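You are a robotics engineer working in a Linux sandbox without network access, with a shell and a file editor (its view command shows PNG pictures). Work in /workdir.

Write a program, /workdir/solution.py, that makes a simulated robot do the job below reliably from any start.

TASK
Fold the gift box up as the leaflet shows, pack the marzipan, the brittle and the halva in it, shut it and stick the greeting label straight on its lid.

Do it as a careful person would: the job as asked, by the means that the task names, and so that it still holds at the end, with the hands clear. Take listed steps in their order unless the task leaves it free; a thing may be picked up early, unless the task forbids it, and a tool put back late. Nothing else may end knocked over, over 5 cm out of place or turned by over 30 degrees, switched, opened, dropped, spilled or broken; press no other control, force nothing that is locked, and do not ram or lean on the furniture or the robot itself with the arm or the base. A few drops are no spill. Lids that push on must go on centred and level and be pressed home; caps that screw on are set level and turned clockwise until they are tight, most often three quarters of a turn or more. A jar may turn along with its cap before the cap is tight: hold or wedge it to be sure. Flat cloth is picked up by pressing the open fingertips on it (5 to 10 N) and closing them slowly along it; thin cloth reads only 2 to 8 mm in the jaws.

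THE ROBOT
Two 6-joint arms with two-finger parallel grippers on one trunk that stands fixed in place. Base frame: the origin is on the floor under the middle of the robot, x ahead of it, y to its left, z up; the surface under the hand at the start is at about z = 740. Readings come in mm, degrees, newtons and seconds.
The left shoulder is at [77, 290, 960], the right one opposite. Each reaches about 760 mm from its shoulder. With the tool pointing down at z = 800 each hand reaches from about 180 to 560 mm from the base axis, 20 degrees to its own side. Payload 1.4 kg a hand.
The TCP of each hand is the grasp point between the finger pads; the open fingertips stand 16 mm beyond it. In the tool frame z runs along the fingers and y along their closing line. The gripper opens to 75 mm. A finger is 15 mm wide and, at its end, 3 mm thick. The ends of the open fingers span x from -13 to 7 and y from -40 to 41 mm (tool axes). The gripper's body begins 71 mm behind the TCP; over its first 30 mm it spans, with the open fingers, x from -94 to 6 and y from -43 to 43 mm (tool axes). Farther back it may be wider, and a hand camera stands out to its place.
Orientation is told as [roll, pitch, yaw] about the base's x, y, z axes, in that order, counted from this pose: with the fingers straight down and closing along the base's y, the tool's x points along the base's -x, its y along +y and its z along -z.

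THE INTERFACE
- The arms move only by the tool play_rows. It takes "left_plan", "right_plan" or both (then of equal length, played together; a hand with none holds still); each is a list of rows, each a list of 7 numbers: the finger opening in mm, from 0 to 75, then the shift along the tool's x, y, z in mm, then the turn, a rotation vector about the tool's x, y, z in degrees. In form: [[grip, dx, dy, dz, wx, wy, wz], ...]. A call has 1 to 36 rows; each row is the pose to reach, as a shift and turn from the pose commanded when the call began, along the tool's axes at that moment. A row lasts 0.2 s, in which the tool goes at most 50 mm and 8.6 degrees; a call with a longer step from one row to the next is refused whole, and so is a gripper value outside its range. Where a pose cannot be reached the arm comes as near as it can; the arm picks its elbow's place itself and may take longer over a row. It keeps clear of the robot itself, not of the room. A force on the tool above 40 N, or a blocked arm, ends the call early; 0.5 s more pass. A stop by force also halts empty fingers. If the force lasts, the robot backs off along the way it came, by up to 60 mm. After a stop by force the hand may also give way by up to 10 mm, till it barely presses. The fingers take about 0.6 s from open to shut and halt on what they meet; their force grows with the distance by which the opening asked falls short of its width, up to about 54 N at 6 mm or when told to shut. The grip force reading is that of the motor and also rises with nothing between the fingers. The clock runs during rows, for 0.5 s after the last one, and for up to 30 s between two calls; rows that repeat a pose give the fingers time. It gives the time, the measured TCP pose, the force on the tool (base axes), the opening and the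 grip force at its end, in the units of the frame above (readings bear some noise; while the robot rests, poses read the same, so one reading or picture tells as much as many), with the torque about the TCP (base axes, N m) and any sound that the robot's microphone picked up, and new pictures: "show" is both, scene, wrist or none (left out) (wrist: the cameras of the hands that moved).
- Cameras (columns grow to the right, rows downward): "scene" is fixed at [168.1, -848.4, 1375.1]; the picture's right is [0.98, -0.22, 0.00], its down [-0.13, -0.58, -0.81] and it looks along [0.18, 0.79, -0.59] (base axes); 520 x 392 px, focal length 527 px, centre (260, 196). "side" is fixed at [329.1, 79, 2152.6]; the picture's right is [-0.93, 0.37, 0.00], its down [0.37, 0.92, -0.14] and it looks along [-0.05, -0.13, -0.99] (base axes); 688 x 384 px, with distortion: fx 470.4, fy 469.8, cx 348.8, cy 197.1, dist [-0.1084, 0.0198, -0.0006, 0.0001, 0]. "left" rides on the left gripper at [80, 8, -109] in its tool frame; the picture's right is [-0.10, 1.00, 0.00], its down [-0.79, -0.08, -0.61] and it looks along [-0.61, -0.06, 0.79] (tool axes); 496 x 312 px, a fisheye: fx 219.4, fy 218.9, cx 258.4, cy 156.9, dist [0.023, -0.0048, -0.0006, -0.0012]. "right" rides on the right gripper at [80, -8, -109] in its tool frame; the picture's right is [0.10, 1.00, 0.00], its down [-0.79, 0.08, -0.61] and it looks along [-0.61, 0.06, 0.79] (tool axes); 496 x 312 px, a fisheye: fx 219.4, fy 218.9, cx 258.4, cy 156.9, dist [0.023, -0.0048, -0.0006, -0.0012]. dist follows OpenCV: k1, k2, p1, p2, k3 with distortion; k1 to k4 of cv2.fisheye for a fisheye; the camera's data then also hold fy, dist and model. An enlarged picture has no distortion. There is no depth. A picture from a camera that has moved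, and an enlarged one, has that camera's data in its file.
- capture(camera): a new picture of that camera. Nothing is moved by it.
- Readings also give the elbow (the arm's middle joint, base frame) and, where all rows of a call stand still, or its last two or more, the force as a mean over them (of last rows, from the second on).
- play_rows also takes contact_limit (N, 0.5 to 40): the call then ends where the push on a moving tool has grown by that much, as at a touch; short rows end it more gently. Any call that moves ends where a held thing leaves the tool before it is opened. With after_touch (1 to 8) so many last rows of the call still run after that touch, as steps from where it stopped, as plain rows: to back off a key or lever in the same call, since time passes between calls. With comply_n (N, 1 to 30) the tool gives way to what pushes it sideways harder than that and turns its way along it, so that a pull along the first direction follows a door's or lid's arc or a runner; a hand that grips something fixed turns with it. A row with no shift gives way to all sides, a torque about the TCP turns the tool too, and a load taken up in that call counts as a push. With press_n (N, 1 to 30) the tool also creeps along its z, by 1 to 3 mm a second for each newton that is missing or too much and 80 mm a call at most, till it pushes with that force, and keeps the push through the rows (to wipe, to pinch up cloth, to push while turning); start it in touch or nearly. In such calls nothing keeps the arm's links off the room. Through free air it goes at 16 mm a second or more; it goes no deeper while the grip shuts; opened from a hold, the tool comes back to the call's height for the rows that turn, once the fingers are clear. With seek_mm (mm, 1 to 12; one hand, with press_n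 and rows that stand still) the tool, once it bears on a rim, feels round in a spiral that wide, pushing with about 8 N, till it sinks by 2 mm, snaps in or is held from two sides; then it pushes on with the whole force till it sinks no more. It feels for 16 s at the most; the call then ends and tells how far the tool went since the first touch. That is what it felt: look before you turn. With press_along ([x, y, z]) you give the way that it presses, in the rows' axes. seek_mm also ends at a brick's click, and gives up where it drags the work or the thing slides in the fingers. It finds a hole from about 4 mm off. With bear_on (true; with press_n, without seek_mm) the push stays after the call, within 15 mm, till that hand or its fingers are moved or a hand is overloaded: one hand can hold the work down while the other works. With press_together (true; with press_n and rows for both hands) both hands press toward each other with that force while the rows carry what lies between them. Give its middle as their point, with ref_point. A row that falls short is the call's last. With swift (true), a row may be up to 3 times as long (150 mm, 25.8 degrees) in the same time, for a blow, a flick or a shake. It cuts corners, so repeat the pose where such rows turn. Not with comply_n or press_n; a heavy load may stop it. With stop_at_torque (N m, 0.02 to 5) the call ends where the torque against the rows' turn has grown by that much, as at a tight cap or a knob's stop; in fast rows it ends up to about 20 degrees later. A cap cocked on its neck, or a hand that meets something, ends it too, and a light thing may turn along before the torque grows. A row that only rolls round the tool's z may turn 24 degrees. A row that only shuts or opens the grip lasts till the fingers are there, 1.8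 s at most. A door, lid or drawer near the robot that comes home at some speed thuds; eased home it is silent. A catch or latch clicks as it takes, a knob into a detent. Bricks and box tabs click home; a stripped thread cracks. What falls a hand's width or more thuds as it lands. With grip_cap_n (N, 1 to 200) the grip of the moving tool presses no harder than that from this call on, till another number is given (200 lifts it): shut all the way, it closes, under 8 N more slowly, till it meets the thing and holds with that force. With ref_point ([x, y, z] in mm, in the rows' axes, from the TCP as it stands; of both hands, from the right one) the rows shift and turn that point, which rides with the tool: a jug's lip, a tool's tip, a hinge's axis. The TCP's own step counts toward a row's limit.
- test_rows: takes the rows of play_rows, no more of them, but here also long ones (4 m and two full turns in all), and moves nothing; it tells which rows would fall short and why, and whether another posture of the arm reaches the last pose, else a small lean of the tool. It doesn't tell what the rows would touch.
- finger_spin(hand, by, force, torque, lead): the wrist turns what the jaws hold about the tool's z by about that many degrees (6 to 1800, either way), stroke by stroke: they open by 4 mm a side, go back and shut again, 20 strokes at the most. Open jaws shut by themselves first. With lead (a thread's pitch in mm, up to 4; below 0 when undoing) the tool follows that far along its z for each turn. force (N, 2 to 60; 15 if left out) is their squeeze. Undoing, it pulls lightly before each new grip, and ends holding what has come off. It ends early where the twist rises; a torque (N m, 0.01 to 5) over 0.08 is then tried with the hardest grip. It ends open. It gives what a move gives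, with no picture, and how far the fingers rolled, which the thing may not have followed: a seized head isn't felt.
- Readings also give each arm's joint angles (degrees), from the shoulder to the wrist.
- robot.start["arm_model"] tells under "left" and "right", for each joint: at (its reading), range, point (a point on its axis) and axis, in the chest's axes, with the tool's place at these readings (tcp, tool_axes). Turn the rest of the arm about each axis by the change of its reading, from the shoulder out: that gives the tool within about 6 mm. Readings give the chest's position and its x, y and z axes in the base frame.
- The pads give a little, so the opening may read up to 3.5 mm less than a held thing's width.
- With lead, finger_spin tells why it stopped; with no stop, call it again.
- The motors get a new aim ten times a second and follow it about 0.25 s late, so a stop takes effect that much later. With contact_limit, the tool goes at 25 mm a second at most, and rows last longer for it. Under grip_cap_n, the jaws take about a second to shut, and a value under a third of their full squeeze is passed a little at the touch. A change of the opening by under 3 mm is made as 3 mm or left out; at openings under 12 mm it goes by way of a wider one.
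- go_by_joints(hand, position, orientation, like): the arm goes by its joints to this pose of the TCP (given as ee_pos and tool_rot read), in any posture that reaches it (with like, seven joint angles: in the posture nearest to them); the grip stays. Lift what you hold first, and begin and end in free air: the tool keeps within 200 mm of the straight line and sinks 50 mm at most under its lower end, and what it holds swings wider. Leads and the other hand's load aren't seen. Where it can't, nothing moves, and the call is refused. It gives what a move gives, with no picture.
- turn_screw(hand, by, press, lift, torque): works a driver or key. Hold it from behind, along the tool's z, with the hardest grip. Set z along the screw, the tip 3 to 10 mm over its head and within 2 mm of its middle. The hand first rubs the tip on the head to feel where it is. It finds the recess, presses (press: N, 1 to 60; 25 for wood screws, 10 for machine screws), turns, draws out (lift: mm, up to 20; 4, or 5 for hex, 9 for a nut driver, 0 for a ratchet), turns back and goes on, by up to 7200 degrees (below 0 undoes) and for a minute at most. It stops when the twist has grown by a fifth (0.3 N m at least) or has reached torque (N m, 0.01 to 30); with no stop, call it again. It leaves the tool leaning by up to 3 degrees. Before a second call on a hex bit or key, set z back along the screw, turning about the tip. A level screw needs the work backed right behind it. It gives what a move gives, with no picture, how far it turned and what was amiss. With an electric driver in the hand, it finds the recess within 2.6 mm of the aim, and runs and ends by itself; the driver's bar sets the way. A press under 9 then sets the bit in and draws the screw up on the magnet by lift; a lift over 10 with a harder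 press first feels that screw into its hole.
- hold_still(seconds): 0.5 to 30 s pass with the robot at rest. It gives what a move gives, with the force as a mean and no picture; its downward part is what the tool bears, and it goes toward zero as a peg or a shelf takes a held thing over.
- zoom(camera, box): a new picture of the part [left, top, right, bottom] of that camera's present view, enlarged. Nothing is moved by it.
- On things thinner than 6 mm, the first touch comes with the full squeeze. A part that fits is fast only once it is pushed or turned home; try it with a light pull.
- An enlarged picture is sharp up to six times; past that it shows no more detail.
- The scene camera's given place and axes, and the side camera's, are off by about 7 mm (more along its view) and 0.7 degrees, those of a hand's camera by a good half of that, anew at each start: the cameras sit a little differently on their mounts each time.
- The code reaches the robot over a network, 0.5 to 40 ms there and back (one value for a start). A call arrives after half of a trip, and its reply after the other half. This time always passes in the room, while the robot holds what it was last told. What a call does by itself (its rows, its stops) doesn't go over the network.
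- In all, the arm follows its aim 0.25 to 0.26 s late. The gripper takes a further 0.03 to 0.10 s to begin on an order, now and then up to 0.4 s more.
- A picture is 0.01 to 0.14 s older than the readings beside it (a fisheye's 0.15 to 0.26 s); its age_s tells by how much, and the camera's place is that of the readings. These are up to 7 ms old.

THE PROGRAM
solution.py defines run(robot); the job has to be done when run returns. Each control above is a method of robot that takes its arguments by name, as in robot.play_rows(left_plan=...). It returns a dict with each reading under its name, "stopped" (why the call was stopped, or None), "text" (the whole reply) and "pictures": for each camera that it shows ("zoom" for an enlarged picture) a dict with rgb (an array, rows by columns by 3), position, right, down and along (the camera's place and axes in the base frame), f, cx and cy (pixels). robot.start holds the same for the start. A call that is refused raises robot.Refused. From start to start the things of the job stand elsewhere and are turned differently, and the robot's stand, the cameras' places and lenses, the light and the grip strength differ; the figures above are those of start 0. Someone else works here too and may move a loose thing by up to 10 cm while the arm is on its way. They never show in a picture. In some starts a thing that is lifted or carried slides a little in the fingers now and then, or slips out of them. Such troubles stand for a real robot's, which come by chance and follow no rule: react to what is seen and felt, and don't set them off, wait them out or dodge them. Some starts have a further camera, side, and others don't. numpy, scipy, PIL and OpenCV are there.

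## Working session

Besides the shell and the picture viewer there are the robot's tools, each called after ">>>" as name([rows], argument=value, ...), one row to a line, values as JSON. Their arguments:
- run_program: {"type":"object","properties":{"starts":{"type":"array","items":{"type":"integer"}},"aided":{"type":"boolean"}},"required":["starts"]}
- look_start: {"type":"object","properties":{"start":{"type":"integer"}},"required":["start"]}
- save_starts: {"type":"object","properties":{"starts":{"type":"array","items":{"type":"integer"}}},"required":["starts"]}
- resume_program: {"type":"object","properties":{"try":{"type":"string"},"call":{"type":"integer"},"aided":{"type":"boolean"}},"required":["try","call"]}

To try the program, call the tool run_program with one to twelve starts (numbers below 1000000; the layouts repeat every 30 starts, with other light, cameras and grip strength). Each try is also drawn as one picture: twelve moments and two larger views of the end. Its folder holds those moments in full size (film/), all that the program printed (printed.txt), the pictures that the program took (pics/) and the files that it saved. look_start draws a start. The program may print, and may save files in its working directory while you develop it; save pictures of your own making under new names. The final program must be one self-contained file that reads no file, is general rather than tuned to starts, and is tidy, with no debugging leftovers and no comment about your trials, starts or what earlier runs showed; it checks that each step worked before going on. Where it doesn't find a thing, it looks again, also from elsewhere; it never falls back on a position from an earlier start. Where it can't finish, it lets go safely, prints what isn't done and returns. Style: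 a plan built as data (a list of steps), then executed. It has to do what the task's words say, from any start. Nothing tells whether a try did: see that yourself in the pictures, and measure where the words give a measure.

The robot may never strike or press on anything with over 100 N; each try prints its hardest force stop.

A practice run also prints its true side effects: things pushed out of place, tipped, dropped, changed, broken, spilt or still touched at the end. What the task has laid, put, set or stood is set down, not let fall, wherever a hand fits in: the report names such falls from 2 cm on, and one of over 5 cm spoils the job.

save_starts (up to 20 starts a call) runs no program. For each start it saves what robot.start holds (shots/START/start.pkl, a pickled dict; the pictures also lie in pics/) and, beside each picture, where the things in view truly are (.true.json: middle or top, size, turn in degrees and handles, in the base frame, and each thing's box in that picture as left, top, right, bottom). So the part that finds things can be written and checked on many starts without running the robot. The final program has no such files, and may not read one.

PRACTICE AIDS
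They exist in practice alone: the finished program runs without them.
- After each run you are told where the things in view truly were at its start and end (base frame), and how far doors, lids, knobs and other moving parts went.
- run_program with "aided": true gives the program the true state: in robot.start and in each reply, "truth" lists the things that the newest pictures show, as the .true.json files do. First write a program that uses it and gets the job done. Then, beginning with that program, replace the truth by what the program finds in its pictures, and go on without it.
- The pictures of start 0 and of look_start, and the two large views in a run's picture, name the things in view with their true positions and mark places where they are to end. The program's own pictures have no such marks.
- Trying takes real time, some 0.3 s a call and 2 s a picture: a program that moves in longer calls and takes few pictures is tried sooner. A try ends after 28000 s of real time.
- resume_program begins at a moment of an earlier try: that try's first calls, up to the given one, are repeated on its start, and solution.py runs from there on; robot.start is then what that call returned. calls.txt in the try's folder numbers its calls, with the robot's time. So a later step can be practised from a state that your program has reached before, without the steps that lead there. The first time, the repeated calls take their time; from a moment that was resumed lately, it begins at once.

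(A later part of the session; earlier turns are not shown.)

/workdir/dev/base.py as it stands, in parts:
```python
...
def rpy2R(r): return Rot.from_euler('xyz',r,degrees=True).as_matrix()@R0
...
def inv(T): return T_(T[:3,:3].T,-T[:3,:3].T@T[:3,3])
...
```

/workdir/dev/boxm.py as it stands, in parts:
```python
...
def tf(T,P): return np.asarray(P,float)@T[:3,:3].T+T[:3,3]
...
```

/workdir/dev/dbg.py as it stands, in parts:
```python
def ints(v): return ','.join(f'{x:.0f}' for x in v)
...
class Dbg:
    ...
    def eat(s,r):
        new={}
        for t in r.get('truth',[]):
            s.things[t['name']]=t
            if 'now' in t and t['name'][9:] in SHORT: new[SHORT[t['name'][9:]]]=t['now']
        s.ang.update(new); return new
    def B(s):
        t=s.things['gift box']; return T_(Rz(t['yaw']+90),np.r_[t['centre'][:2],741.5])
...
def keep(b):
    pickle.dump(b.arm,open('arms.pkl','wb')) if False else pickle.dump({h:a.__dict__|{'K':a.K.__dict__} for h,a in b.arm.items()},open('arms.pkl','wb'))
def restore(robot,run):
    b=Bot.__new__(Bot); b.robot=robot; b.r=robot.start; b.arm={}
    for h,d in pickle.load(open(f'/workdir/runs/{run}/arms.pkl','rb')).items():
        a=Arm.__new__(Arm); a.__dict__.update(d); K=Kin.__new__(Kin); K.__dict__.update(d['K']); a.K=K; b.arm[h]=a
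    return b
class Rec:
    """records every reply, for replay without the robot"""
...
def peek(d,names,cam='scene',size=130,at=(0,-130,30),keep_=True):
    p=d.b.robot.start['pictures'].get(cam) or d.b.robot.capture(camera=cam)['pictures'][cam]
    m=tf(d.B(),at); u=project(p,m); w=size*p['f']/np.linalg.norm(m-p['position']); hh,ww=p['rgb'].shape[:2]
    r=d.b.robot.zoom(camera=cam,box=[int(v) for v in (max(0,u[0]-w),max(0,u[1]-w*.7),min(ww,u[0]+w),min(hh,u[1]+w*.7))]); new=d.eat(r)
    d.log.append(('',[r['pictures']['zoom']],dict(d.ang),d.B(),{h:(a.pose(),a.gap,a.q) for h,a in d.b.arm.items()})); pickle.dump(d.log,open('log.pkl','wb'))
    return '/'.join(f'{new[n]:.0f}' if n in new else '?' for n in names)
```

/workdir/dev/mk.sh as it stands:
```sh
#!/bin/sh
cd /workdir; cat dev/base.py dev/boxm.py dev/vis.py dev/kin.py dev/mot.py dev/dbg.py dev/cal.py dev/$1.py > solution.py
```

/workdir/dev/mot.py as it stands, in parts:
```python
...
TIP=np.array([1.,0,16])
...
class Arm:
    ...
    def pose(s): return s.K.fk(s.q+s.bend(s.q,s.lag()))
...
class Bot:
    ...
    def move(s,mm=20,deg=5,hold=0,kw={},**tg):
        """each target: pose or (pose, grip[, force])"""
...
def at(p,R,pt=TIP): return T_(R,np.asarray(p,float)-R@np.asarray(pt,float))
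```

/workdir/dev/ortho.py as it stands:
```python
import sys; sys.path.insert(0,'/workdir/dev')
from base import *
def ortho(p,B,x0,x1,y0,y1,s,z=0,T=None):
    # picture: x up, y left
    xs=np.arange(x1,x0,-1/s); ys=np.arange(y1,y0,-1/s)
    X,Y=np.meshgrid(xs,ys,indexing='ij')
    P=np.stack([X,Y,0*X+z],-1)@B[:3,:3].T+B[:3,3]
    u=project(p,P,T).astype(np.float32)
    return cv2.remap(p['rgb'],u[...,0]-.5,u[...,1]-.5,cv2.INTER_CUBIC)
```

```bash
cd /workdir; cat dev/kin.py dev/mot.py dev/dbg.py dev/cal.py dev/e8.py
```

```text
JOINTS=(0,1,3,4,5,6)
class Kin:
    def __init__(s,m,chest=960.):
        s.at=np.array(m['at'])[list(JOINTS)]; s.rng=np.array(m['range'])[list(JOINTS)]
        s.pt=np.array(m['point'])[list(JOINTS)]+[0,0,chest]; s.ax=np.array(m['axis'])[list(JOINTS)]
        s.ax/=np.linalg.norm(s.ax,axis=1)[:,None]
        u,_,v=np.linalg.svd(np.array(m['tool_axes']).T)
        s.T0=T_(u@v,np.array(m['tcp'])+[0,0,chest])
    def chain(s,q):
        T=np.eye(4); pts=[]; axs=[]
        for p,a,d in zip(s.pt,s.ax,np.radians(q-s.at)):
            pts.append(T[:3,:3]@p+T[:3,3]); axs.append(T[:3,:3]@a)
            R=cv2.Rodrigues(a*d)[0]; T=T@T_(R,p-R@p)
        return T@s.T0,np.array(pts),np.array(axs)
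    def fk(s,q): return s.chain(q)[0]
    def jac(s,q):
        T,p,a=s.chain(q)
        return T,np.vstack([np.radians(np.cross(a,T[:3,3]-p)).T,a.T])
    def ik(s,G,q,n=30):
        q=np.array(q,float)
        for _ in range(n):
            T,J=s.jac(q); e=np.r_[G[:3,3]-T[:3,3],np.degrees(cv2.Rodrigues(G[:3,:3]@T[:3,:3].T)[0][:,0])]
            if np.abs(e).max()<.02: break
            w=np.array([1,1,1,4,4,4.]); Jw=J*w[:,None]
            d=np.linalg.solve(Jw.T@Jw+.02*np.eye(6),Jw.T@(e*w))
            q=np.clip(q+d*min(1,25/np.abs(d).max()),s.rng[:,0],s.rng[:,1])
        return q,np.linalg.norm(e[:3])+4*np.linalg.norm(e[3:])
def joints(r,h): return np.array(r[h+'_joint angles'])[list(JOINTS)]
H=('left','right')
DEAD=np.array([.34,1.2,.93,.74,.72,.62])
LASH=np.array([.18,.08,.05,.08,.08,.16])
STIFF=np.radians([75,70,70,10,10,10.])
FLEX=np.array([0,.02,.01,.6,.38,.3])
TIP=np.array([1.,0,16])
def grav(K,q):
    T,p,a=K.chain(q)
    tau=np.zeros(6)
    for c,m,l in (((p[1]+p[2])/2,1.5,2),((p[2]+p[3])/2,1.,3),(p[4],.8,5),(tf(T,[-40,0,-110]),1.,6)):
        tau[:l]+=np.sum(a[:l]*np.cross((c-p[:l])/1000,[0,0,-9.8*m]),1)
    return tau
class Arm:
    def __init__(s,h,r,model):
        s.h=h; s.K=Kin(model); s.off=np.zeros(6); s.mount=np.zeros(6); s.dead=DEAD.copy()
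        s.q=joints(r,h); s.read(r); s.qc=s.q.copy(); s.cmd=s.K.fk(s.q); s.grip=min(75,r[h+'_finger_gap']); s.goal=s.pose(); s.load=np.zeros(6)
    def read(s,r):
        s.q=s.K.ik(pose(r,s.h),joints(r,s.h))[0]; s.gap=r[s.h+'_finger_gap']
    def lag(s): return np.clip((s.qc-s.load-s.q)/(.7*s.dead),-1,1) if hasattr(s,'load') else np.zeros(6)
    def bend(s,q,lag): return s.off+FLEX*grav(s.K,q)-LASH*lag
    def pose(s): return s.K.fk(s.q+s.bend(s.q,s.lag()))
    def camera(s,p): return s.pose()@inv(s.K.fk(s.q))@camT(p)@delta(s.mount)
    def force(s):
        J=s.K.jac(s.q)[1]; J[:3]*=180/np.pi/1000
        return np.linalg.solve(J.T,(s.qc-s.q)*STIFF)[:3]
    def rows(s,way):
        out=[]; q=s.q.copy(); lag=s.lag(); last=s.cmd; g0=s.grip
        for T,g,F in way:
            qt,err=s.K.ik(T,q+s.off)
            if err>1: print('unreachable',s.h,T[:3,3],R2rpy(T[:3,:3]),qt,err)
            qn=qt-s.bend(qt,0)
            lag=np.clip(lag+(qn+LASH*lag-q)/.15,-1,1)
            q=qn+LASH*lag
            _,p,a=s.K.chain(q)
            load=np.sum(a*np.cross((tf(T,TIP)-p)/1000,F),1)/STIFF
            qc=np.clip(q+lag*s.dead+load,s.K.rng[:,0]+.3,s.K.rng[:,1]-.3)
            out.append((s.K.fk(qc),g,qc,load))
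        return out
def step_size(A,B): return max(np.linalg.norm(A[:3,3]-B[:3,3])/49,np.linalg.norm(logR(A[:3,:3].T@B[:3,:3]))/8.4)
class Bot:
    def __init__(s,robot):
        s.robot=robot; s.r=robot.start
        s.arm={h:Arm(h,s.r,s.r['arm_model'][h]) for h in H}
    def take(s,r):
        s.r=r
        for a in s.arm.values(): a.read(r)
        return r
    def jump(s,h,T):
        a=s.arm[h]; q,_=a.K.ik(T,[25,30,90,60,90,25]); q=q-a.bend(q,0); C=a.K.fk(q)
        s.take(s.robot.go_by_joints(hand=h,position=[float(v) for v in C[:3,3]],orientation=[float(v) for v in R2rpy(C[:3,:3])]))
        a.cmd=C; a.qc=q; a.goal=T; a.load=np.zeros(6)
    def play(s,ways,**kw):
        n=max(len(v) for v in ways.values())
        rows={h:s.arm[h].rows(v+[v[-1]]*(n-len(v))) for h,v in ways.items()}
        fine={h:[] for h in rows}; last={h:s.arm[h].cmd for h in rows}
        for i in range(n):
            m=int(np.ceil(max(1e-3,*(step_size(last[h],rows[h][i][0]) for h in rows))))
            for h in rows:
                fine[h]+=[(interp(last[h],rows[h][i][0],(k+1)/m),)+rows[h][i][1:] for k in range(m)]; last[h]=rows[h][i][0]
        n=len(fine[h])
        for k in range(0,n,36):
            plans={}
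            for h,v in fine.items():
                I=inv(s.arm[h].cmd)
                plans[h+'_plan']=[[float(np.clip(g,0,75))]+[float(x) for x in np.r_[(I@T)[:3,3],logR((I@T)[:3,:3])]] for T,g,_,_ in v[k:k+36]]
            s.take(s.robot.play_rows(**plans,**{**kw,**({} if k+36>=n else {'show':'none'})}))
            for h,v in fine.items():
                a=s.arm[h]; a.cmd,a.grip,a.qc,a.load=v[k:k+36][-1]; a.goal=ways[h][-1][0]
            for k_,v_ in s.r.items():
                if 'out of reach' in k_: print('SHORT',k_[:5],v_)
            if s.r['stopped']:
                print('STOP',s.r['stopped'])
                for h in rows:
                    a=s.arm[h]; a.qc=a.q.copy(); a.cmd=a.K.fk(a.q); a.load=np.zeros(6); a.goal=a.pose()
                break
        return s.r
    def move(s,mm=20,deg=5,hold=0,kw={},**tg):
        """each target: pose or (pose, grip[, force])"""
        legs={}
        for h,Ts in tg.items():
            if not isinstance(Ts,list): Ts=[Ts]
            a=s.arm[h]; A=a.goal; g0=a.grip; F0=getattr(a,'F',np.zeros(3)); v=[]
            for T in Ts:
                T=T if isinstance(T,tuple) else (T,)
                B=T[0]; g1=T[1] if len(T)>1 and T[1] is not None else g0; F1=np.array(T[2],float) if len(T)>2 else np.zeros(3)
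                n=int(max(1,np.ceil(np.linalg.norm(A[:3,3]-B[:3,3])/mm),np.ceil(np.linalg.norm(logR(A[:3,:3].T@B[:3,:3]))/deg),np.ceil(np.linalg.norm(F1-F0)/3)))
                v+=[(interp(A,B,t),g0+(g1-g0)*t,F0+(F1-F0)*t) for t in np.arange(1,n+1)/n]
                A,g0,F0=B,g1,F1
            legs[h]=v+[v[-1]]*hold; a.F=F0
        return s.play(legs,**kw)
    def err(s,h):
        a=s.arm[h]; return tf(a.pose(),TIP)-tf(a.goal,TIP)
    def settle(s,*hs,tol=1.2,tries=3):
        for _ in range(tries):
            todo=[h for h in hs if np.linalg.norm(s.err(h))>tol]
            if not todo: break
            for h in todo:
                a=s.arm[h]; qt,_=a.K.ik(a.goal,a.q); e=qt-(a.q+a.bend(a.q,a.lag())); lead=a.qc-a.q
                J=a.K.jac(a.q)[1]
                big=np.abs(e)*np.linalg.norm(J[:3],axis=0)>.35*tol
                qc=np.where(~big,a.qc,np.where(lead*e>0,a.qc+e+np.sign(e)*np.maximum(0,.8*a.dead-np.abs(lead)),a.q+e+np.sign(e)*.85*a.dead))
                a.next=qc
            plans={}
            for h in todo:
                a=s.arm[h]; T=a.K.fk(a.next); D=inv(a.cmd)@T
                plans[h+'_plan']=[[float(a.grip)]+[float(x)*t for x in np.r_[D[:3,3],logR(D[:3,:3])]] for t in (.5,1)]
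                a.cmd=T; a.qc=a.next
            s.take(s.robot.play_rows(**plans))
def at(p,R,pt=TIP): return T_(R,np.asarray(p,float)-R@np.asarray(pt,float))
def ints(v): return ','.join(f'{x:.0f}' for x in v)
SHORT={'front wall':'front','back wall':'back','lid':'lid','tuck flap':'tuck'}
for s_,n_ in (('left','L'),('right','R')):
    SHORT.update({s_+' outer wall':'outer'+n_,s_+' wall top':'top'+n_,s_+' inner wall':'inner'+n_,s_+' front ear':'earF'+n_,s_+' back ear':'earB'+n_,s_+' lid wing':'wing'+n_})
class Dbg:
    def __init__(s,b):
        s.b=b; s.ang={}; s.things={}; s.log=[]; s.eat(b.r)
    def eat(s,r):
        new={}
        for t in r.get('truth',[]):
            s.things[t['name']]=t
            if 'now' in t and t['name'][9:] in SHORT: new[SHORT[t['name'][9:]]]=t['now']
        s.ang.update(new); return new
    def B(s):
        t=s.things['gift box']; return T_(Rz(t['yaw']+90),np.r_[t['centre'][:2],741.5])
    def snap(s,name,cams=('scene',),size=230,at=(30,0,40)):
        new={}; pics=[]
        for c in cams:
            if c in H: r=s.b.robot.capture(camera=c); pics.append(r['pictures'][c])
            else:
                p=s.b.robot.start['pictures'].get(c) or s.b.robot.capture(camera=c)['pictures'][c]
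                m=tf(s.B(),at); u=project(p,m); w=size*p['f']/np.linalg.norm(m-p['position'])
                hh,ww=p['rgb'].shape[:2]
                r=s.b.robot.zoom(camera=c,box=[int(v) for v in (max(0,u[0]-w),max(0,u[1]-w*.7),min(ww,u[0]+w),min(hh,u[1]+w*.7))]); pics.append(r['pictures']['zoom'])
            new.update(s.eat(r))
        t=s.things['gift box']; I=inv(s.B())
        print(f"#{len(s.log)} {name}",*[int(v) for v in (*t['centre'],t['yaw']+90,t['tilt'])],' '.join(f'{k}={v:.0f}' for k,v in sorted(new.items()) if abs(v)>.6),
              '|',*[f"{h[0]} {ints(tf(I@a.pose(),TIP))} e{ints(s.b.err(h))} g{a.gap:.0f}" for h,a in s.b.arm.items() if not s.log or np.abs(a.q-s.log[-1][4][h][2]).max()>.2])
        s.log.append((name,pics,dict(s.ang),s.B(),{h:(a.pose(),a.gap,a.q) for h,a in s.b.arm.items()}))
        pickle.dump(s.log,open('log.pkl','wb'))
def keep(b):
    pickle.dump(b.arm,open('arms.pkl','wb')) if False else pickle.dump({h:a.__dict__|{'K':a.K.__dict__} for h,a in b.arm.items()},open('arms.pkl','wb'))
def restore(robot,run):
    b=Bot.__new__(Bot); b.robot=robot; b.r=robot.start; b.arm={}
    for h,d in pickle.load(open(f'/workdir/runs/{run}/arms.pkl','rb')).items():
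        a=Arm.__new__(Arm); a.__dict__.update(d); K=Kin.__new__(Kin); K.__dict__.update(d['K']); a.K=K; b.arm[h]=a
    return b
class Rec:
    """records every reply, for replay without the robot"""
    def __init__(s,robot):
        s._r=robot; s.start=robot.start; s.Refused=robot.Refused; s._f=open('rec.pkl','wb'); pickle.dump(('start',{},dict(robot.start)),s._f); s._f.flush()
    def __getattr__(s,n):
        def f(**k):
            r=getattr(s._r,n)(**k); pickle.dump((n,k,dict(r)),s._f); s._f.flush(); return r
        return f
def peek(d,names,cam='scene',size=130,at=(0,-130,30),keep_=True):
    p=d.b.robot.start['pictures'].get(cam) or d.b.robot.capture(camera=cam)['pictures'][cam]
    m=tf(d.B(),at); u=project(p,m); w=size*p['f']/np.linalg.norm(m-p['position']); hh,ww=p['rgb'].shape[:2]
    r=d.b.robot.zoom(camera=cam,box=[int(v) for v in (max(0,u[0]-w),max(0,u[1]-w*.7),min(ww,u[0]+w),min(hh,u[1]+w*.7))]); new=d.eat(r)
    d.log.append(('',[r['pictures']['zoom']],dict(d.ang),d.B(),{h:(a.pose(),a.gap,a.q) for h,a in d.b.arm.items()})); pickle.dump(d.log,open('log.pkl','wb'))
    return '/'.join(f'{new[n]:.0f}' if n in new else '?' for n in names)
def calibrate(b,B):
    cx=np.clip(B[0,3]+50,330,450); cy=B[1,3]*.7
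    views={h:[] for h in H}; pics={h:[] for h in H}
    for dx,dy,z,r,p,y in ((-20,150,940,10,0,0),(20,120,880,0,-22,-30),(-30,170,870,42,10,5),(40,190,890,25,-18,40),(0,195,870,14,8,65),(10,170,860,25,0,20)):
        tg={h:(T_(rpy2R([-s*r,p,-s*y]),[cx+dx,cy+s*dy,z]),75) for h,s in zip(H,(1,-1))}
        r=b.move(mm=35,deg=7,hold=3,kw=dict(show='wrist'),**tg)
        for h,a in b.arm.items():
            p=r['pictures'][h]; pics[h].append(p)
            C,n,e,_,_=fit_flat(p,B,a.camera(p),(24,16,12,8,5,3,2,2))
            views[h].append((a.q.copy(),a.bend(a.q,a.lag())-a.off,inv(a.K.fk(a.q))@camT(p),C,np.abs(a.qc-a.q)))
    for h,a in b.arm.items():
        m,A,e=fit_mount(pics[h],views[h][0][2],a.gap); L=np.linalg.cholesky(A).T
        def res(x):
            o=[L@(x[6:]-m)]
            for q,bend,X,C,_ in views[h]:
                Tp=a.K.fk(q+bend+x[:6]); Tt=C@inv(X@delta(x[6:]))
                o.append(np.r_[tf(Tt,TIP)-tf(Tp,TIP),logR(Tt[:3,:3]@Tp[:3,:3].T)*4])
            return np.ravel(o)*2
        x,r,_=robust_fit(res,np.r_[np.zeros(6),m],2,3,np.r_[1/np.array([1,1.2,1.2,2,1.5,2]),np.zeros(6)])
        a.off,a.mount=x[:6],x[6:]; a.goal=a.pose()
        a.dead=.5*DEAD+.5*np.median([v[4] for v in views[h]],0)
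        print(h,x,'mount',m,round(e,2),'rms',np.abs(r).reshape(-1,6).max(1)*.5)
def run(robot):
    robot=Rec(robot); b=restore(robot,'016_start7'); d=Dbg(b); d.eat(robot.capture(camera='scene')); B=d.B()
    def P(p,rpy,pt=TIP): return B@at(p,rpy2R(rpy),pt)
    def W(f): return B[:3,:3]@f
    hold=P([0,40,2],[-30,0,0])
    b.move(left=(P([0,40,40],[-30,0,0]),0))
    b.move(left=[hold,(hold,0,[0,0,-9])],mm=10)
    G=75; lo=[1,-G/2,15]; a=b.arm['right']; cam=robot.capture(camera='right')['pictures']['right']; ims=[]
    u=project(cam,tf(a.pose(),[3,-G/2+2,15]),a.camera(cam))
    for th,F in ((3,5),(8,3),(8,5),(16,5)):
        o=[th,0,0]; B=d.B()
        b.move(right=[(P([0,-215,50],o,lo),G),P([0,-215,10],o,lo),(P([0,-215,1.5],o,lo),G,[0,0,-3]),P([0,-220,15],o,lo),P([0,-238,15],o,lo),P([0,-238,-1.5],o,lo),(P([0,-238,-1.5],o,lo),G,[0,0,-1])],mm=10)
        b.move(right=[(P([0,-228,-1.5],o,lo),G,[0,0,-1]),(P([0,-228,-1.5],o,lo),G,W([0,7,-1])),(P([0,-228,-1.5],o,lo),G,W([0,F,-1]))],mm=5,hold=1)
        out=[]
        for z in (None,2,5,9,14,22):
            if z: b.move(right=(P([0,-228+z*z/260,z],o,lo),G,W([0,F,0])),mm=5,hold=1)
            r=robot.zoom(camera='right',box=[int(u[0]-20),int(u[1]-20),int(u[0]+20),int(u[1]+20)]); ims.append(r['pictures']['zoom']['rgb']); n=d.eat(r)
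            out.append(f"{ints(tf(inv(B)@a.pose(),lo))} {n.get('outerR')}/{n.get('topR')}/{n.get('innerR')}")
        print(th,F,*out,sep=' | ')
        b.move(right=[P([0,-228,15],o,lo),P([0,-250,15],o,lo)],mm=15)
    pickle.dump(ims,open('ims.pkl','wb'))
```

```bash
cd /workdir; cat dev/vis.py dev/lib.py dev/show.py
```

```text
def robust_fit(res,x,scale,steps=4,prior=None,eps=1e-2):
    """Gauss-Newton with Cauchy weights; prior: 1/sigma for each unknown"""
    x=np.array(x,float); P=np.zeros(len(x)) if prior is None else np.asarray(prior,float)**2
    for _ in range(steps):
        r=res(x); J=np.stack([(res(x+eps*e)-r)/eps for e in np.eye(len(x))],1)
        d=np.zeros(len(x))
        for _ in range(5):
            w=1/(1+((r+J@d)/scale)**2)/scale**2
            A=J.T@(J*w[:,None])+np.diag(P+1e-9); d=-np.linalg.solve(A,J.T@(w*r)+P*x)
        x=x+d
    return x,res(x),A
OUT=flat_outline(3.)
def green_maps(rgb):
    a=cv2.GaussianBlur(rgb.astype(np.float32),(0,0),.8)
    return np.log((a[...,1]+6)/(a[...,0]+6)),a[...,1]-a[...,0]
def peak(d,s):
    k=np.clip(np.argmax(d,1),1,d.shape[1]-2); a,b,c=np.take_along_axis(d,k[:,None]+[-1,0,1],1).T
    return s[k]+(s[1]-s[0])*np.clip(.5*(a-c)/np.minimum(a-2*b+c,-1e-6),-1,1),b
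def green_edges(g,u,n,reach):
    s=np.arange(-reach-2.5,reach+2.6,.5); pts=u[:,None]+s[None,:,None]*n[:,None]
    lg,df=sample(g[0],pts),sample(g[1],pts)
    good=(lg[:,:-8]>.15)&(lg[:,8:]<-.03)
    d=np.nan_to_num(df[:,2:-6]-df[:,6:-2])
    near=cv2.dilate(good.astype(np.uint8),np.ones((1,3),np.uint8))>0
    off,h=peak(np.where(near,d,0),s[4:-4])
    return off,good.any(1)&(h>4)&(np.abs(off)<=reach)
def fit_flat(p,B,C,reaches=(20,12,8,5,3,3),g=None):
    P0,N=OUT; N=N@B[:3,:3].T
    g=green_maps(p['rgb']) if g is None else g
    for reach in reaches:
        P=tf(B,P0); facing=((C[:3,3]-P)*N).sum(1)>0
        P=P+np.where(facing,-HALF_T,HALF_T)[:,None]*B[:3,2]*FACE+(1-FACE)*HALF_T*B[:3,2]
        u=project(p,P,C); t=project(p,P+np.cross([0,0,1],N),C)-u
        n=np.stack([t[:,1],-t[:,0]],1); n/=np.linalg.norm(n,axis=1)[:,None]
        n*=np.sign(((project(p,P+N,C)-u)*n).sum(1))[:,None]
        off,ok=green_edges(g,u,n,reach)
        tgt=(u+off[:,None]*n)[ok]
        x,r,A=robust_fit(lambda x:((project(p,P[ok],C@delta(x[:6]))-tgt)*n[ok]).sum(1)+x[6],np.zeros(7),max(.4,reach/6),2,prior=[0]*6+[BP])
        C=C@delta(x[:6])
    global LAST; LAST=(ok,r-x[6],((project(p,P+N,C)-u)*n).sum(1)[ok],facing[ok])
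    return C,ok.sum(),np.median(np.abs(r)),x[6],A
FACE=0; BP=1
FINGER_BACK=[(6,3.3,11),(6,4.2,6),(6,5.3,0),(6,6.35,-6),(6,7.6,-12),(6,9.95,-18),(6,12.45,-24),(6,15,-30)]
FINGER_PAD=[(-9.7,.4,12),(-14.3,.4,7),(-19.8,.4,0),(-23.9,.4,-7),(-28.2,.4,-14)]
FINGER_END=[(6,1.5,14.8)]
def finger_edges(gap):
    P=np.array(FINGER_BACK+FINGER_PAD+FINGER_END)+[0,gap/2,0]; D=np.array([(0,1,0)]*8+[(0,-1,0)]*5+[(0,0,1.)])
    return np.vstack([P,P*[1,-1,1]]),np.vstack([D,D*[1,-1,1]])
def fit_mount(pics,X,gap):
    p=pics[0]; img=cv2.GaussianBlur(np.mean([q['rgb'][...,1] for q in pics],0).astype(np.float32),(0,0),.6)
    P,D=finger_edges(gap); m=np.zeros(6)
    for reach in (14,8,5,3,2.5):
        u=project(p,P,X@delta(m)); n=project(p,P+D,X@delta(m))-u; n/=np.linalg.norm(n,axis=1)[:,None]
        s=np.arange(-reach-1,reach+1.1,.5); pr=np.log(sample(img,u[:,None]+s[None,:,None]*n[:,None])+20) if reach>4 else sample(img,u[:,None]+s[None,:,None]*n[:,None])
        t=u+peak(pr[:,4:]-pr[:,:-4],s[2:-2])[0][:,None]*n
        m,r,A=robust_fit(lambda m:((project(p,P,X@delta(m))-t)*n).sum(1),m,max(.4,reach/5),2,1/MOUNT_SPREAD)
    return m,A,np.median(np.abs(r))
MOUNT_SPREAD=np.array([2.5,2.5,4.5,.3,.3,.3])
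import sys,glob
for f in ('base','boxm','vis','kin','mot'): exec(open(f'/workdir/dev/{f}.py').read())
exec(open('/workdir/dev/ortho.py').read().split('from base import *')[1])
def shot(i):
    d=pickle.load(open(f'/workdir/shots/{i}/start.pkl','rb')); T={}
    for f in glob.glob(f'/workdir/shots/{i}/pics/*.true.json'):
        for t in json.load(open(f))['things']: T[t['name']]=t
    return d,T
def boxT(T):
    b=T['gift box']; return T_(Rz(b['yaw']+90),np.array(b['centre'])+[0,0,.4])
def save(fn,a): cv2.imwrite('/workdir/v/'+fn,np.ascontiguousarray(a[:,:,::-1]))
def tile(ims,n):
    h=max(i.shape[0] for i in ims); w=max(i.shape[1] for i in ims)
    ims=[np.pad(i,((0,h-i.shape[0]),(0,w-i.shape[1]),(0,0))) for i in ims]
    while len(ims)%n: ims.append(0*ims[0])
    return np.vstack([np.hstack(ims[k:k+n]) for k in range(0,len(ims),n)])
def lastrun():
    import os
    return sorted(glob.glob('/workdir/runs/*'))[-1]
def loadrec(run):
    f=open((glob.glob(f'/workdir/runs/{run}*')[0] if run!='-' else lastrun())+'/rec.pkl','rb'); o=[]
    while True:
        try: o.append(pickle.load(f))
        except EOFError: return o
class Replay:
    class Refused(Exception): pass
    def __init__(s,run): s.rec=loadrec(run); s.start=s.rec[0][2]; s.i=0
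    def __getattr__(s,n):
        def f(**k):
            s.i+=1; assert s.rec[s.i][0]==n,(s.i,n,s.rec[s.i][0]); return s.rec[s.i][2]
        return f
exec(open('/workdir/dev/lib.py').read())
import os
def lastrun(): return sorted(glob.glob('/workdir/runs/*'),key=os.path.getmtime)[-1]
if __name__=='__main__':
    run=lastrun() if sys.argv[1]=='-' else glob.glob(f'/workdir/runs/{sys.argv[1]}*')[0]
    log=pickle.load(open(run+'/log.pkl','rb'))
    sel=eval(sys.argv[2]) if len(sys.argv)>2 else range(len(log))
    cams=eval(sys.argv[3]) if len(sys.argv)>3 else None
    ims=[]
    for i in sel:
        if i>=len(log): continue
        for k,p in enumerate(log[i][1]):
            if cams and k not in cams: continue
            a=(255*(p['rgb']/255.)**.7).astype(np.uint8); w=int(os.environ.get('W',400))
            a=cv2.resize(a,(w,int(a.shape[0]*w/a.shape[1])),interpolation=cv2.INTER_AREA)
            cv2.putText(a,f'{i} {log[i][0]}',(3,14),0,.5,(255,255,0),1,cv2.LINE_AA); ims.append(a)
    save('a.png',tile(ims,min(len(ims),int(os.environ.get('N',4)))))
```

View /workdir/start0/pics/000_scene.png

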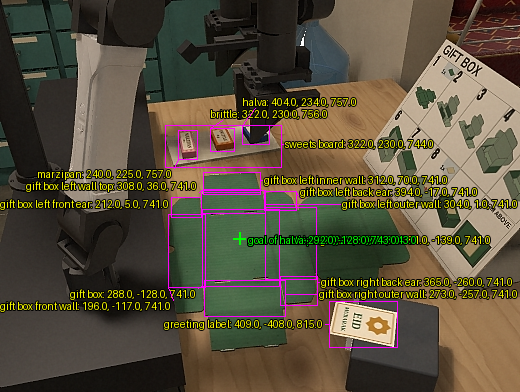

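```bash
cd /workdir; cat dev/e9.py; cat dev/ortho.py; ls v; cat shots/7/pics/*scene.true.json | head -c 2500; python3 -c "
import pickle,numpy as np
d=pickle.load(open('shots/7/start.pkl','rb')); print(d['arm_model']['right'])"
```

```text
def run(robot):
    robot=Rec(robot); b=Bot(robot); d=Dbg(b); B=d.B(); calibrate(b,B); out=[]
    for k,(roll,pitch,yaw) in enumerate(((5,0,0),(35,0,0),(0,-25,0),(20,10,-60))):
        def P(s,z): return B@at([-15,s*265,z],rpy2R([-s*roll,pitch,-s*yaw]))
        S=dict(zip(H,(1,-1)))
        def rec(kind,**tg):
            r=b.move(hold=3,kw=dict(show='wrist'),**tg)
            for h,a in b.arm.items(): out.append((h,kind,a.q.copy(),a.qc.copy(),a.load.copy(),a.gap,pose(r,h),r['pictures'][h]))
        rec('view',**{h:[(P(s,70),0),P(s,20)] for h,s in S.items()})
        b.move(mm=10,**{h:P(s,0) for h,s in S.items()})
        for F in ((0,0,-4),(0,0,-14),(0,4,-14),(0,1,-14),(0,-4,-14),(0,-1,-14),(4,0,-14),(-4,0,-14),(0,0,-5)):
            rec('touch',**{h:(P(s,0),0,np.array(F)*[1,s,1]) for h,s in S.items()})
        rec('view',**{h:P(s,70) for h,s in S.items()})
    pickle.dump((B,robot.start['arm_model'],out,{h:(a.off,a.mount) for h,a in b.arm.items()}),open('cal.pkl','wb'))
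import sys; sys.path.insert(0,'/workdir/dev')
from base import *
def ortho(p,B,x0,x1,y0,y1,s,z=0,T=None):
    # picture: x up, y left
    xs=np.arange(x1,x0,-1/s); ys=np.arange(y1,y0,-1/s)
    X,Y=np.meshgrid(xs,ys,indexing='ij')
    P=np.stack([X,Y,0*X+z],-1)@B[:3,:3].T+B[:3,3]
    u=project(p,P,T).astype(np.float32)
    return cv2.remap(p['rgb'],u[...,0]-.5,u[...,1]-.5,cv2.INTER_CUBIC)
a.png
b.png
cal2.pkl
cal28.pkl
mt.pkl
s0.png
scenes0.png
scenes12.png
scenes24.png
{"time_s": 0.0, "things": [{"name": "gift box", "centre": [317.0, -31.0, 741.0], "size": [196.0, 123.0, 3.0], "yaw": -97.0, "tilt": 0, "foot_top_z": [740.0, 743.0], "box": [170, 227, 241, 299]}, {"name": "marzipan", "centre": [570.0, 432.0, 757.0], "size": [100.0, 32.0, 18.0], "yaw": 165.0, "tilt": 0, "foot_top_z": [748.0, 766.0], "box": [216, 133, 245, 144]}, {"name": "gift box inside", "top": [321.0, -31.0, 743.0], "size": [152.0, 96.0], "yaw": -97.0}, {"name": "brittle", "centre": [555.0, 351.0, 756.0], "size": [75.0, 42.0, 17.0], "yaw": 169.0, "tilt": 0, "foot_top_z": [748.0, 765.0], "box": [221, 145, 247, 159]}, {"name": "halva", "centre": [539.0, 271.0, 757.0], "size": [60.0, 46.0, 18.0], "yaw": 173.0, "tilt": 0, "foot_top_z": [748.0, 766.0], "box": [228, 158, 251, 174]}, {"name": "greeting label", "centre": [469.0, -362.0, 815.0], "size": [60.0, 85.0, 0.0], "yaw": -106.0, "tilt": 0, "foot_top_z": [814.0, 816.0], "box": [317, 310, 373, 346]}, {"name": "gift box front wall", "centre": [225.0, -19.0, 741.0], "moves": "turns", "axis": [0.13, 0.99, 0.0], "pivot": [256.0, -23.0, 741.0], "now": 0.0, "shut_open": [90.0, 0.0], "box": [144, 238, 185, 306]}, {"name": "gift box right front ear", "centre": [211.0, -140.0, 741.0], "handles": [[212.0, -163.0, 741.0]], "moves": "turns", "axis": [-0.99, 0.13, 0.0],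 "pivot": [212.0, -113.0, 741.0], "now": -0.0, "shut_open": [90.0, 0.0], "box": [155, 298, 188, 326]}, {"name": "gift box right outer wall", "centre": [301.0, -160.0, 741.0], "moves": "turns", "axis": [-0.99, 0.13, 0.0], "pivot": [305.0, -128.0, 741.0], "now": 0.0, "shut_open": [90.0, 0.0], "box": [185, 285, 250, 324]}, {"name": "gift box right wall top", "centre": [296.0, -194.0, 741.0], "moves": "turns", "axis": [-0.99, 0.13, 0.0], "pivot": [297.0, -191.0, 741.0], "now": 0.0, "shut_open": [90.0, 0.0], "box": [192, 308, 249, 325]}, {"name": "gift box back wall", "centre": [410.0, -43.0, 741.0], "moves": "turns", "axis": [-0.13, -0.99, 0.0], "pivot": [378.0, -39.0, 741.0], "now": -0.0, "shut_open": [90.0, 0.0], "box": [220, 222, 268, 284]}, {"name": "gift box right back ear", "centre": [393.0, -164.0, 741.0], "handles": [[386.0, -185.0, 741.0]], "moves": "turns", "axis": [-0.99, 0.13, 0.0], "pivot": [398.0, -137.0, 741.0], "now": 0.0, "shut_open": [90.0, 0.0], "box": [242, 277, 271, 304]}, {"name": "gift box left front ear", "centre": [242.0, 102.0, 741.0], "handles": [[249.0, 124.0, 741.0]], "moves": "turns", "axis": [0.99, -0.13, 0.0], "pivot": [237.0, 7{'at': [43.37, 14.91, 0.0, 86.14, 78.64, 89.49, 42.73], 'range': [[-148.0, 173.0], [-88.0, 118.0], [0.0, 0.0], [2.0, 175.0], [-88.0, 88.0], [2.0, 178.0], [-118.0, 118.0]], 'point': [[60.0, -300.0, -40.9], [74.5, -286.2, 0.0], [74.5, -286.2, 0.0], [123.9, -239.6, 255.1], [307.1, -66.6, 267.0], [336.1, -39.2, 193.2], [307.3, -66.0, 157.7]], 'axis': [[0.0, 0.0, 1.0], [-0.6867, 0.7269, 0.0], [0.0, 0.0, 0.0], [-0.6867, 0.7269, 0.0], [-0.6867, 0.7269, 0.0], [-0.7269, -0.6867, -0.0054], [-0.0021, 0.0101, -0.9999]], 'slides': [False, False, False, False, False, False, False], 'tcp': [263.0, -65.1, 26.8], 'tool_axes': [[-0.9999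, -0.0111, 0.002], [-0.0111, 0.9999, 0.0101], [-0.0021, 0.0101, -0.9999]]}
```

```bash
cd /workdir; cat > dev/e10.py <<'E'
def run(robot):
    robot=Rec(robot); b=restore(robot,'016_start7'); d=Dbg(b); d.eat(robot.capture(camera='scene')); B=d.B()
    def P(p,rpy,pt=TIP): return B@at(p,rpy2R(rpy),pt)
    def W(f): return B[:3,:3]@f
    N=['outerR','topR','innerR']
    def pk(s): print(s,peek(d,N,size=190,at=(0,-90,50)),d.things['gift box']['tilt'],ints(tf(inv(B)@b.arm['right'].pose(),[1,-b.arm['right'].gap/2,15])),b.r['right_wrist_force'])
    hold=P([0,70,2],[-40,0,0])
    b.move(left=(P([0,70,40],[-40,0,0]),0))
    b.move(left=[hold,(hold,0,[0,0,-9])],mm=10)
    G=75; lo=[1,-G/2,15]; o=[4,0,0]; F=6
    b.move(right=[(P([0,-240,50],o,lo),G),P([0,-240,15],o,lo),P([0,-240,-1.5],o,lo),(P([0,-240,-1.5],o,lo),G,[0,0,-1])],mm=15)
    b.move(right=[(P([0,-228,-1.5],o,lo),G,[0,0,-1]),(P([0,-228,-1.5],o,lo),G,W([0,8,-1])),(P([0,-228,-1.5],o,lo),G,W([0,F,-1]))],mm=5,hold=1)
    def edge(a):
        r=np.radians([a,1.8*a,2.6*a]); L=np.array([63,6.7,60.]); return np.array([0,-98.35-L@np.cos(r),L@np.sin(r)-3])
    b.move(right=[(P(edge(a),o,lo),G,W([0,F*(1-a/40),0])) for a in (1,2,4,6,9,12,16)],mm=8,hold=1); pk('16')
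    b.move(right=[(P(edge(a),o,lo),G,W([0,F*(1-a/40),0])) for a in (20,25)],mm=8,hold=1); pk('25')
    b.move(right=P([0,-160,65],o,lo),mm=8,hold=1); pk('in')
    for y in (-130,-110,-90,-70,-50):
        b.move(right=P([0,y,50],[20,0,0],lo),mm=12,hold=2); pk(y)
        b.move(right=P([0,y-90,50 if y>-120 else 30],[20,0,0],lo),mm=12,hold=2); pk('rel')
    robot.hold_still(seconds=10); pk('10s')
    keep(b)
E
dev/mk.sh e10
```

```text
(no output)
```

>>> resume_program(try="016_start7", call=8, aided=true)

```text
start 7: the program ran to its end; ended at 74 s after 47 calls; force stops 0; side effects: eid box is still touched; picture: runs/023_start7/film.png
truly, at the start (base frame, mm): gift box middle [317.0, -31.0, 741.0], turned -97.0 degrees; marzipan middle [570.0, 432.0, 757.0], turned 165.0 degrees; gift box inside top [321.0, -31.0, 743.0], turned -97.0 degrees; brittle middle [555.0, 351.0, 756.0], turned 169.0 degrees; halva middle [539.0, 271.0, 757.0], turned 173.0 degrees; greeting label middle [469.0, -362.0, 815.0], turned -106.0 degrees; gift box front wall middle [225.0, -19.0, 741.0], turned to 0.0 degrees (shut 90.0, open 0.0); gift box right front ear middle [211.0, -140.0, 741.0], turned to -0.0 degrees (shut 90.0, open 0.0); gift box right outer wall middle [301.0, -160.0, 741.0], turned to 0.0 degrees (shut 90.0, open 0.0); gift box right wall top middle [296.0, -194.0, 741.0], turned to 0.0 degrees (shut 90.0, open 0.0); gift box back wall middle [410.0, -43.0, 741.0], turned to -0.0 degrees (shut 90.0, open 0.0); gift box right back ear middle [393.0, -164.0, 741.0], turned to 0.0 degrees (shut 90.0, open 0.0); gift box left front ear middle [242.0, 102.0, 741.0], turned to -0.0 degrees (shut 90.0, open 0.0); gift box right inner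 wall middle [292.0, -228.0, 741.0], turned to 0.0 degrees (shut 90.0, open 0.0); gift box left outer wall middle [334.0, 98.0, 741.0], turned to 0.0 degrees (shut 90.0, open 0.0); gift box left wall top middle [339.0, 133.0, 741.0], turned to 0.0 degrees (shut 90.0, open 0.0)
truly, at the end (base frame, mm): gift box middle [317.0, -34.0, 741.0], turned -97.0 degrees; marzipan middle [570.0, 432.0, 757.0], turned 165.0 degrees; gift box inside top [321.0, -35.0, 743.0], turned -97.0 degrees; brittle middle [555.0, 351.0, 756.0], turned 169.0 degrees; halva middle [539.0, 271.0, 757.0], turned 173.0 degrees; greeting label middle [469.0, -362.0, 815.0], turned -106.0 degrees; gift box left outer wall middle [334.0, 95.0, 742.0], turned to 0.1 degrees (shut 90.0, open 0.0); gift box right outer wall middle [301.0, -163.0, 742.0], turned to 0.8 degrees (shut 90.0, open 0.0); gift box left wall top middle [338.0, 129.0, 742.0], turned to -0.0 degrees (shut 90.0, open 0.0); gift box right wall top middle [296.0, -198.0, 742.0], turned to -0.9 degrees (shut 90.0, open 0.0); gift box left front ear middle [242.0, 99.0, 742.0], turned to 0.0 degrees (shut 90.0, open 0.0); gift box left back ear middle [424.0, 76.0, 742.0], turned to 0.0 degrees (shut 90.0, open 0.0); gift box right inner wall middle [292.0, -232.0, 742.0], turned to -0.8 degrees (shut 90.0, open 0.0); gift box right front ear middle [211.0, -144.0, 742.0], turned to -0.0 degrees (shut 90.0, open 0.0); gift box left inner wall middle [342.0, 163.0, 742.0], turned to -0.0 degrees (shut 90.0, open 0.0); gift box front wall middle [225.0, -22.0, 742.0], turned to 0.0 degrees (shut 90.0, open 0.0)
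truly, parts that move: gift box front wall turns from 90 (shut) to 0 (open) degrees: 0 at the start, 0 to 0 on the way, 0 at the end; gift box right front ear turns from 90 (shut) to 0 (open) degrees: -0 at the start, -0 to -0 on the way, -0 at the end; gift box right outer wall turns from 90 (shut) to 0 (open) degrees: 0 at the start, 0 to 0.9 on the way, 0.8 at the end; gift box right wall top turns from 90 (shut) to 0 (open) degrees: 0 at the start, -0.9 to 0 on the way, -0.9 at the end; gift box back wall turns from 90 (shut) to 0 (open) degrees: -0 at the start, -0 to -0 on the way, 0 at the end; gift box right back ear turns from 90 (shut) to 0 (open) degrees: 0 at the start, 0 to 0 on the way, -0 at the end; gift box left front ear turns from 90 (shut) to 0 (open) degrees: -0 at the start, -0 to -0 on the way, 0 at the end; gift box right inner wall turns from 90 (shut) to 0 (open) degrees: 0 at the start, -0.8 to 0 on the way, -0.8 at the end
16 1/-1/-1 0 2,-196,59 [-0.6, -1.9, -3.6]
25 1/-1/-1 0 3,-174,82 [-0.3, -1.4, -3.5]
in 1/-1/-1 0 0,-161,65 [-4.4, -2.4, 1.0]
-130 1/-1/? 0 -1,-131,49 [4.5, 2.6, -0.9]
rel 1/-1/-1 0 -2,-220,28 [-0.2, 0.6, 2.9]
-110 1/-1/? 0 -1,-111,49 [-5.8, -3.9, 0.4]
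rel 1/-1/-1 0 -3,-200,49 [4.7, -0.2, -1.6]
-90 1/-1/? 0 -0,-90,49 [-4.6, -3.0, 0.4]
rel 1/-1/-1 0 -2,-181,50 [5.2, 2.2, -1.7]
-70 1/-1/? 0 -0,-72,49 [-5.6, -4.2, 1.7]
rel 1/-1/-1 0 -2,-161,49 [4.7, 2.1, -2.7]
-50 1/?/? 0 -1,-51,49 [-4.5, -3.1, -0.3]
rel 1/-1/-1 0 -4,-142,49 [4.7, 2.7, -2.0]
10s 1/-1/-1 0 -4,-142,49 [4.7, 2.7, -2.0]
```

```bash
cd /workdir; cat > dev/e10.py <<'E'
def run(robot):
    robot=Rec(robot); b=restore(robot,'016_start7'); d=Dbg(b); d.eat(robot.capture(camera='scene')); B=d.B()
    def P(p,rpy,pt=TIP): return B@at(p,rpy2R(rpy),pt)
    def W(f): return B[:3,:3]@f
    N=['outerR','topR','innerR','outerL','topL']
    S=dict(zip(H,(1,-1))); G=75
    def pk(s): print(s,peek(d,N,size=260,at=(0,0,50)),d.things['gift box']['tilt'],d.things['gift box']['centre'],*[ints(tf(inv(B)@b.arm[h].pose(),[1,S[h]*b.arm[h].gap/2,15])) for h in H])
    def both(way,th=4,**k):
        b.move(**k,**{h:[(P([0,s*y,z],[-s*th,0,0],[1,s*G/2,15]),G,W([0,-s*f,-fz])) for y,z,f,fz in way] for h,s in S.items()})
    F=11
    both([(242,50,0,0),(242,15,0,0),(242,-1.5,0,0),(242,-1.5,0,3)],mm=15)
    both([(228,-1.5,0,3),(228,-1.5,F,3),(228,-1.5,F,1)],mm=5,hold=1); pk('push')
    def edge(a):
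        r=np.radians([a,1.8*a,2.6*a]); L=np.array([63,6.7,60.]); return 98.35+L@np.cos(r),L@np.sin(r)-3
    both([(*edge(a),F,0) for a in (1,2,4)],mm=8,hold=1); pk('4')
    both([(*edge(a),F*(1-a/30),0) for a in (6,9,12,16)],mm=8,hold=1); pk('16')
    both([(*edge(a),0,0) for a in (20,25)],mm=8,hold=1); pk('25')
    both([(160,60,0,0)],mm=8,hold=1); pk('in')
    keep(b)
E
dev/mk.sh e10
```

```text
(no output)
```

>>> resume_program(try="016_start7", call=8, aided=true)

```text
start 7: the program ran to its end; ended at 33 s after 17 calls; force stops 0; side effects: none; picture: runs/024_start7/film.png
truly, at the start (base frame, mm): gift box middle [317.0, -31.0, 741.0], turned -97.0 degrees; marzipan middle [570.0, 432.0, 757.0], turned 165.0 degrees; gift box inside top [321.0, -31.0, 743.0], turned -97.0 degrees; brittle middle [555.0, 351.0, 756.0], turned 169.0 degrees; halva middle [539.0, 271.0, 757.0], turned 173.0 degrees; greeting label middle [469.0, -362.0, 815.0], turned -106.0 degrees; gift box front wall middle [225.0, -19.0, 741.0], turned to 0.0 degrees (shut 90.0, open 0.0); gift box right front ear middle [211.0, -140.0, 741.0], turned to -0.0 degrees (shut 90.0, open 0.0); gift box right outer wall middle [301.0, -160.0, 741.0], turned to 0.0 degrees (shut 90.0, open 0.0); gift box right wall top middle [296.0, -194.0, 741.0], turned to 0.0 degrees (shut 90.0, open 0.0); gift box back wall middle [410.0, -43.0, 741.0], turned to -0.0 degrees (shut 90.0, open 0.0); gift box right back ear middle [393.0, -164.0, 741.0], turned to 0.0 degrees (shut 90.0, open 0.0); gift box left front ear middle [242.0, 102.0, 741.0], turned to -0.0 degrees (shut 90.0, open 0.0); gift box right inner wall middle [292.0, -228.0, 741.0], turned to 0.0 degrees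 (shut 90.0, open 0.0); gift box left outer wall middle [334.0, 98.0, 741.0], turned to 0.0 degrees (shut 90.0, open 0.0); gift box left wall top middle [339.0, 133.0, 741.0], turned to 0.0 degrees (shut 90.0, open 0.0)
truly, at the end (base frame, mm): gift box middle [326.0, -36.0, 742.0], turned -97.0 degrees; marzipan middle [570.0, 432.0, 757.0], turned 165.0 degrees; gift box inside top [330.0, -36.0, 743.0], turned -97.0 degrees; brittle middle [555.0, 351.0, 756.0], turned 169.0 degrees; halva middle [539.0, 271.0, 757.0], turned 173.0 degrees; greeting label middle [469.0, -362.0, 815.0], turned -106.0 degrees; gift box left outer wall middle [341.0, 93.0, 742.0], turned to 0.0 degrees (shut 90.0, open 0.0); gift box right outer wall middle [312.0, -165.0, 742.0], turned to 0.0 degrees (shut 90.0, open 0.0); gift box left wall top middle [345.0, 128.0, 742.0], turned to 5.6 degrees (shut 90.0, open 0.0); gift box right wall top middle [308.0, -200.0, 742.0], turned to 3.8 degrees (shut 90.0, open 0.0); gift box left inner wall middle [349.0, 162.0, 744.0], turned to -1.6 degrees (shut 90.0, open 0.0); gift box right inner wall middle [304.0, -234.0, 743.0], turned to -1.6 degrees (shut 90.0, open 0.0); gift box left front ear middle [249.0, 96.0, 742.0], turned to 0.1 degrees (shut 90.0, open 0.0); gift box right front ear middle [221.0, -147.0, 742.0], turned to 0.0 degrees (shut 90.0, open 0.0); gift box left back ear middle [432.0, 75.0, 742.0], turned to 0.0 degrees (shut 90.0, open 0.0); gift box right back ear middle [404.0, -168.0, 742.0], turned to 0.0 degrees (shut 90.0, open 0.0)
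truly, parts that move: gift box front wall turns from 90 (shut) to 0 (open) degrees: 0 at the start, 0 to 0 on the way, 0 at the end; gift box right front ear turns from 90 (shut) to 0 (open) degrees: -0 at the start, -0 to -0 on the way, 0 at the end; gift box right outer wall turns from 90 (shut) to 0 (open) degrees: 0 at the start, 0 to 10.6 on the way, 0 at the end; gift box right wall top turns from 90 (shut) to 0 (open) degrees: 0 at the start, 0 to 21.3 on the way, 3.8 at the end; gift box back wall turns from 90 (shut) to 0 (open) degrees: -0 at the start, -0 to -0 on the way, -0 at the end; gift box right back ear turns from 90 (shut) to 0 (open) degrees: 0 at the start, 0 to 0 on the way, 0 at the end; gift box left front ear turns from 90 (shut) to 0 (open) degrees: -0 at the start, -0 to 0.1 on the way, 0.1 at the end; gift box right inner wall turns from 90 (shut) to 0 (open) degrees: 0 at the start, -1.6 to 14.7 on the way, -1.6 at the end
push 0/-0/0/-0/0 0 [319.0, -31.0, 742.0] -6,224,3 -4,-221,-1
4 3/4/4/3/2 0 [324.0, -32.0, 741.0] -2,223,13 2,-220,14
16 11/21/15/8/25 0 [327.0, -32.0, 741.0] 1,207,58 5,-203,59
25 0/4/-2/0/6 0 [326.0, -36.0, 742.0] 0,186,81 -1,-186,83
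in 0/4/-2/0/6 0 [326.0, -36.0, 742.0] -0,162,59 0,-160,59
```

```bash
cd /workdir; W=480 N=3 python3 dev/show.py -
```

```text
(no output)
```

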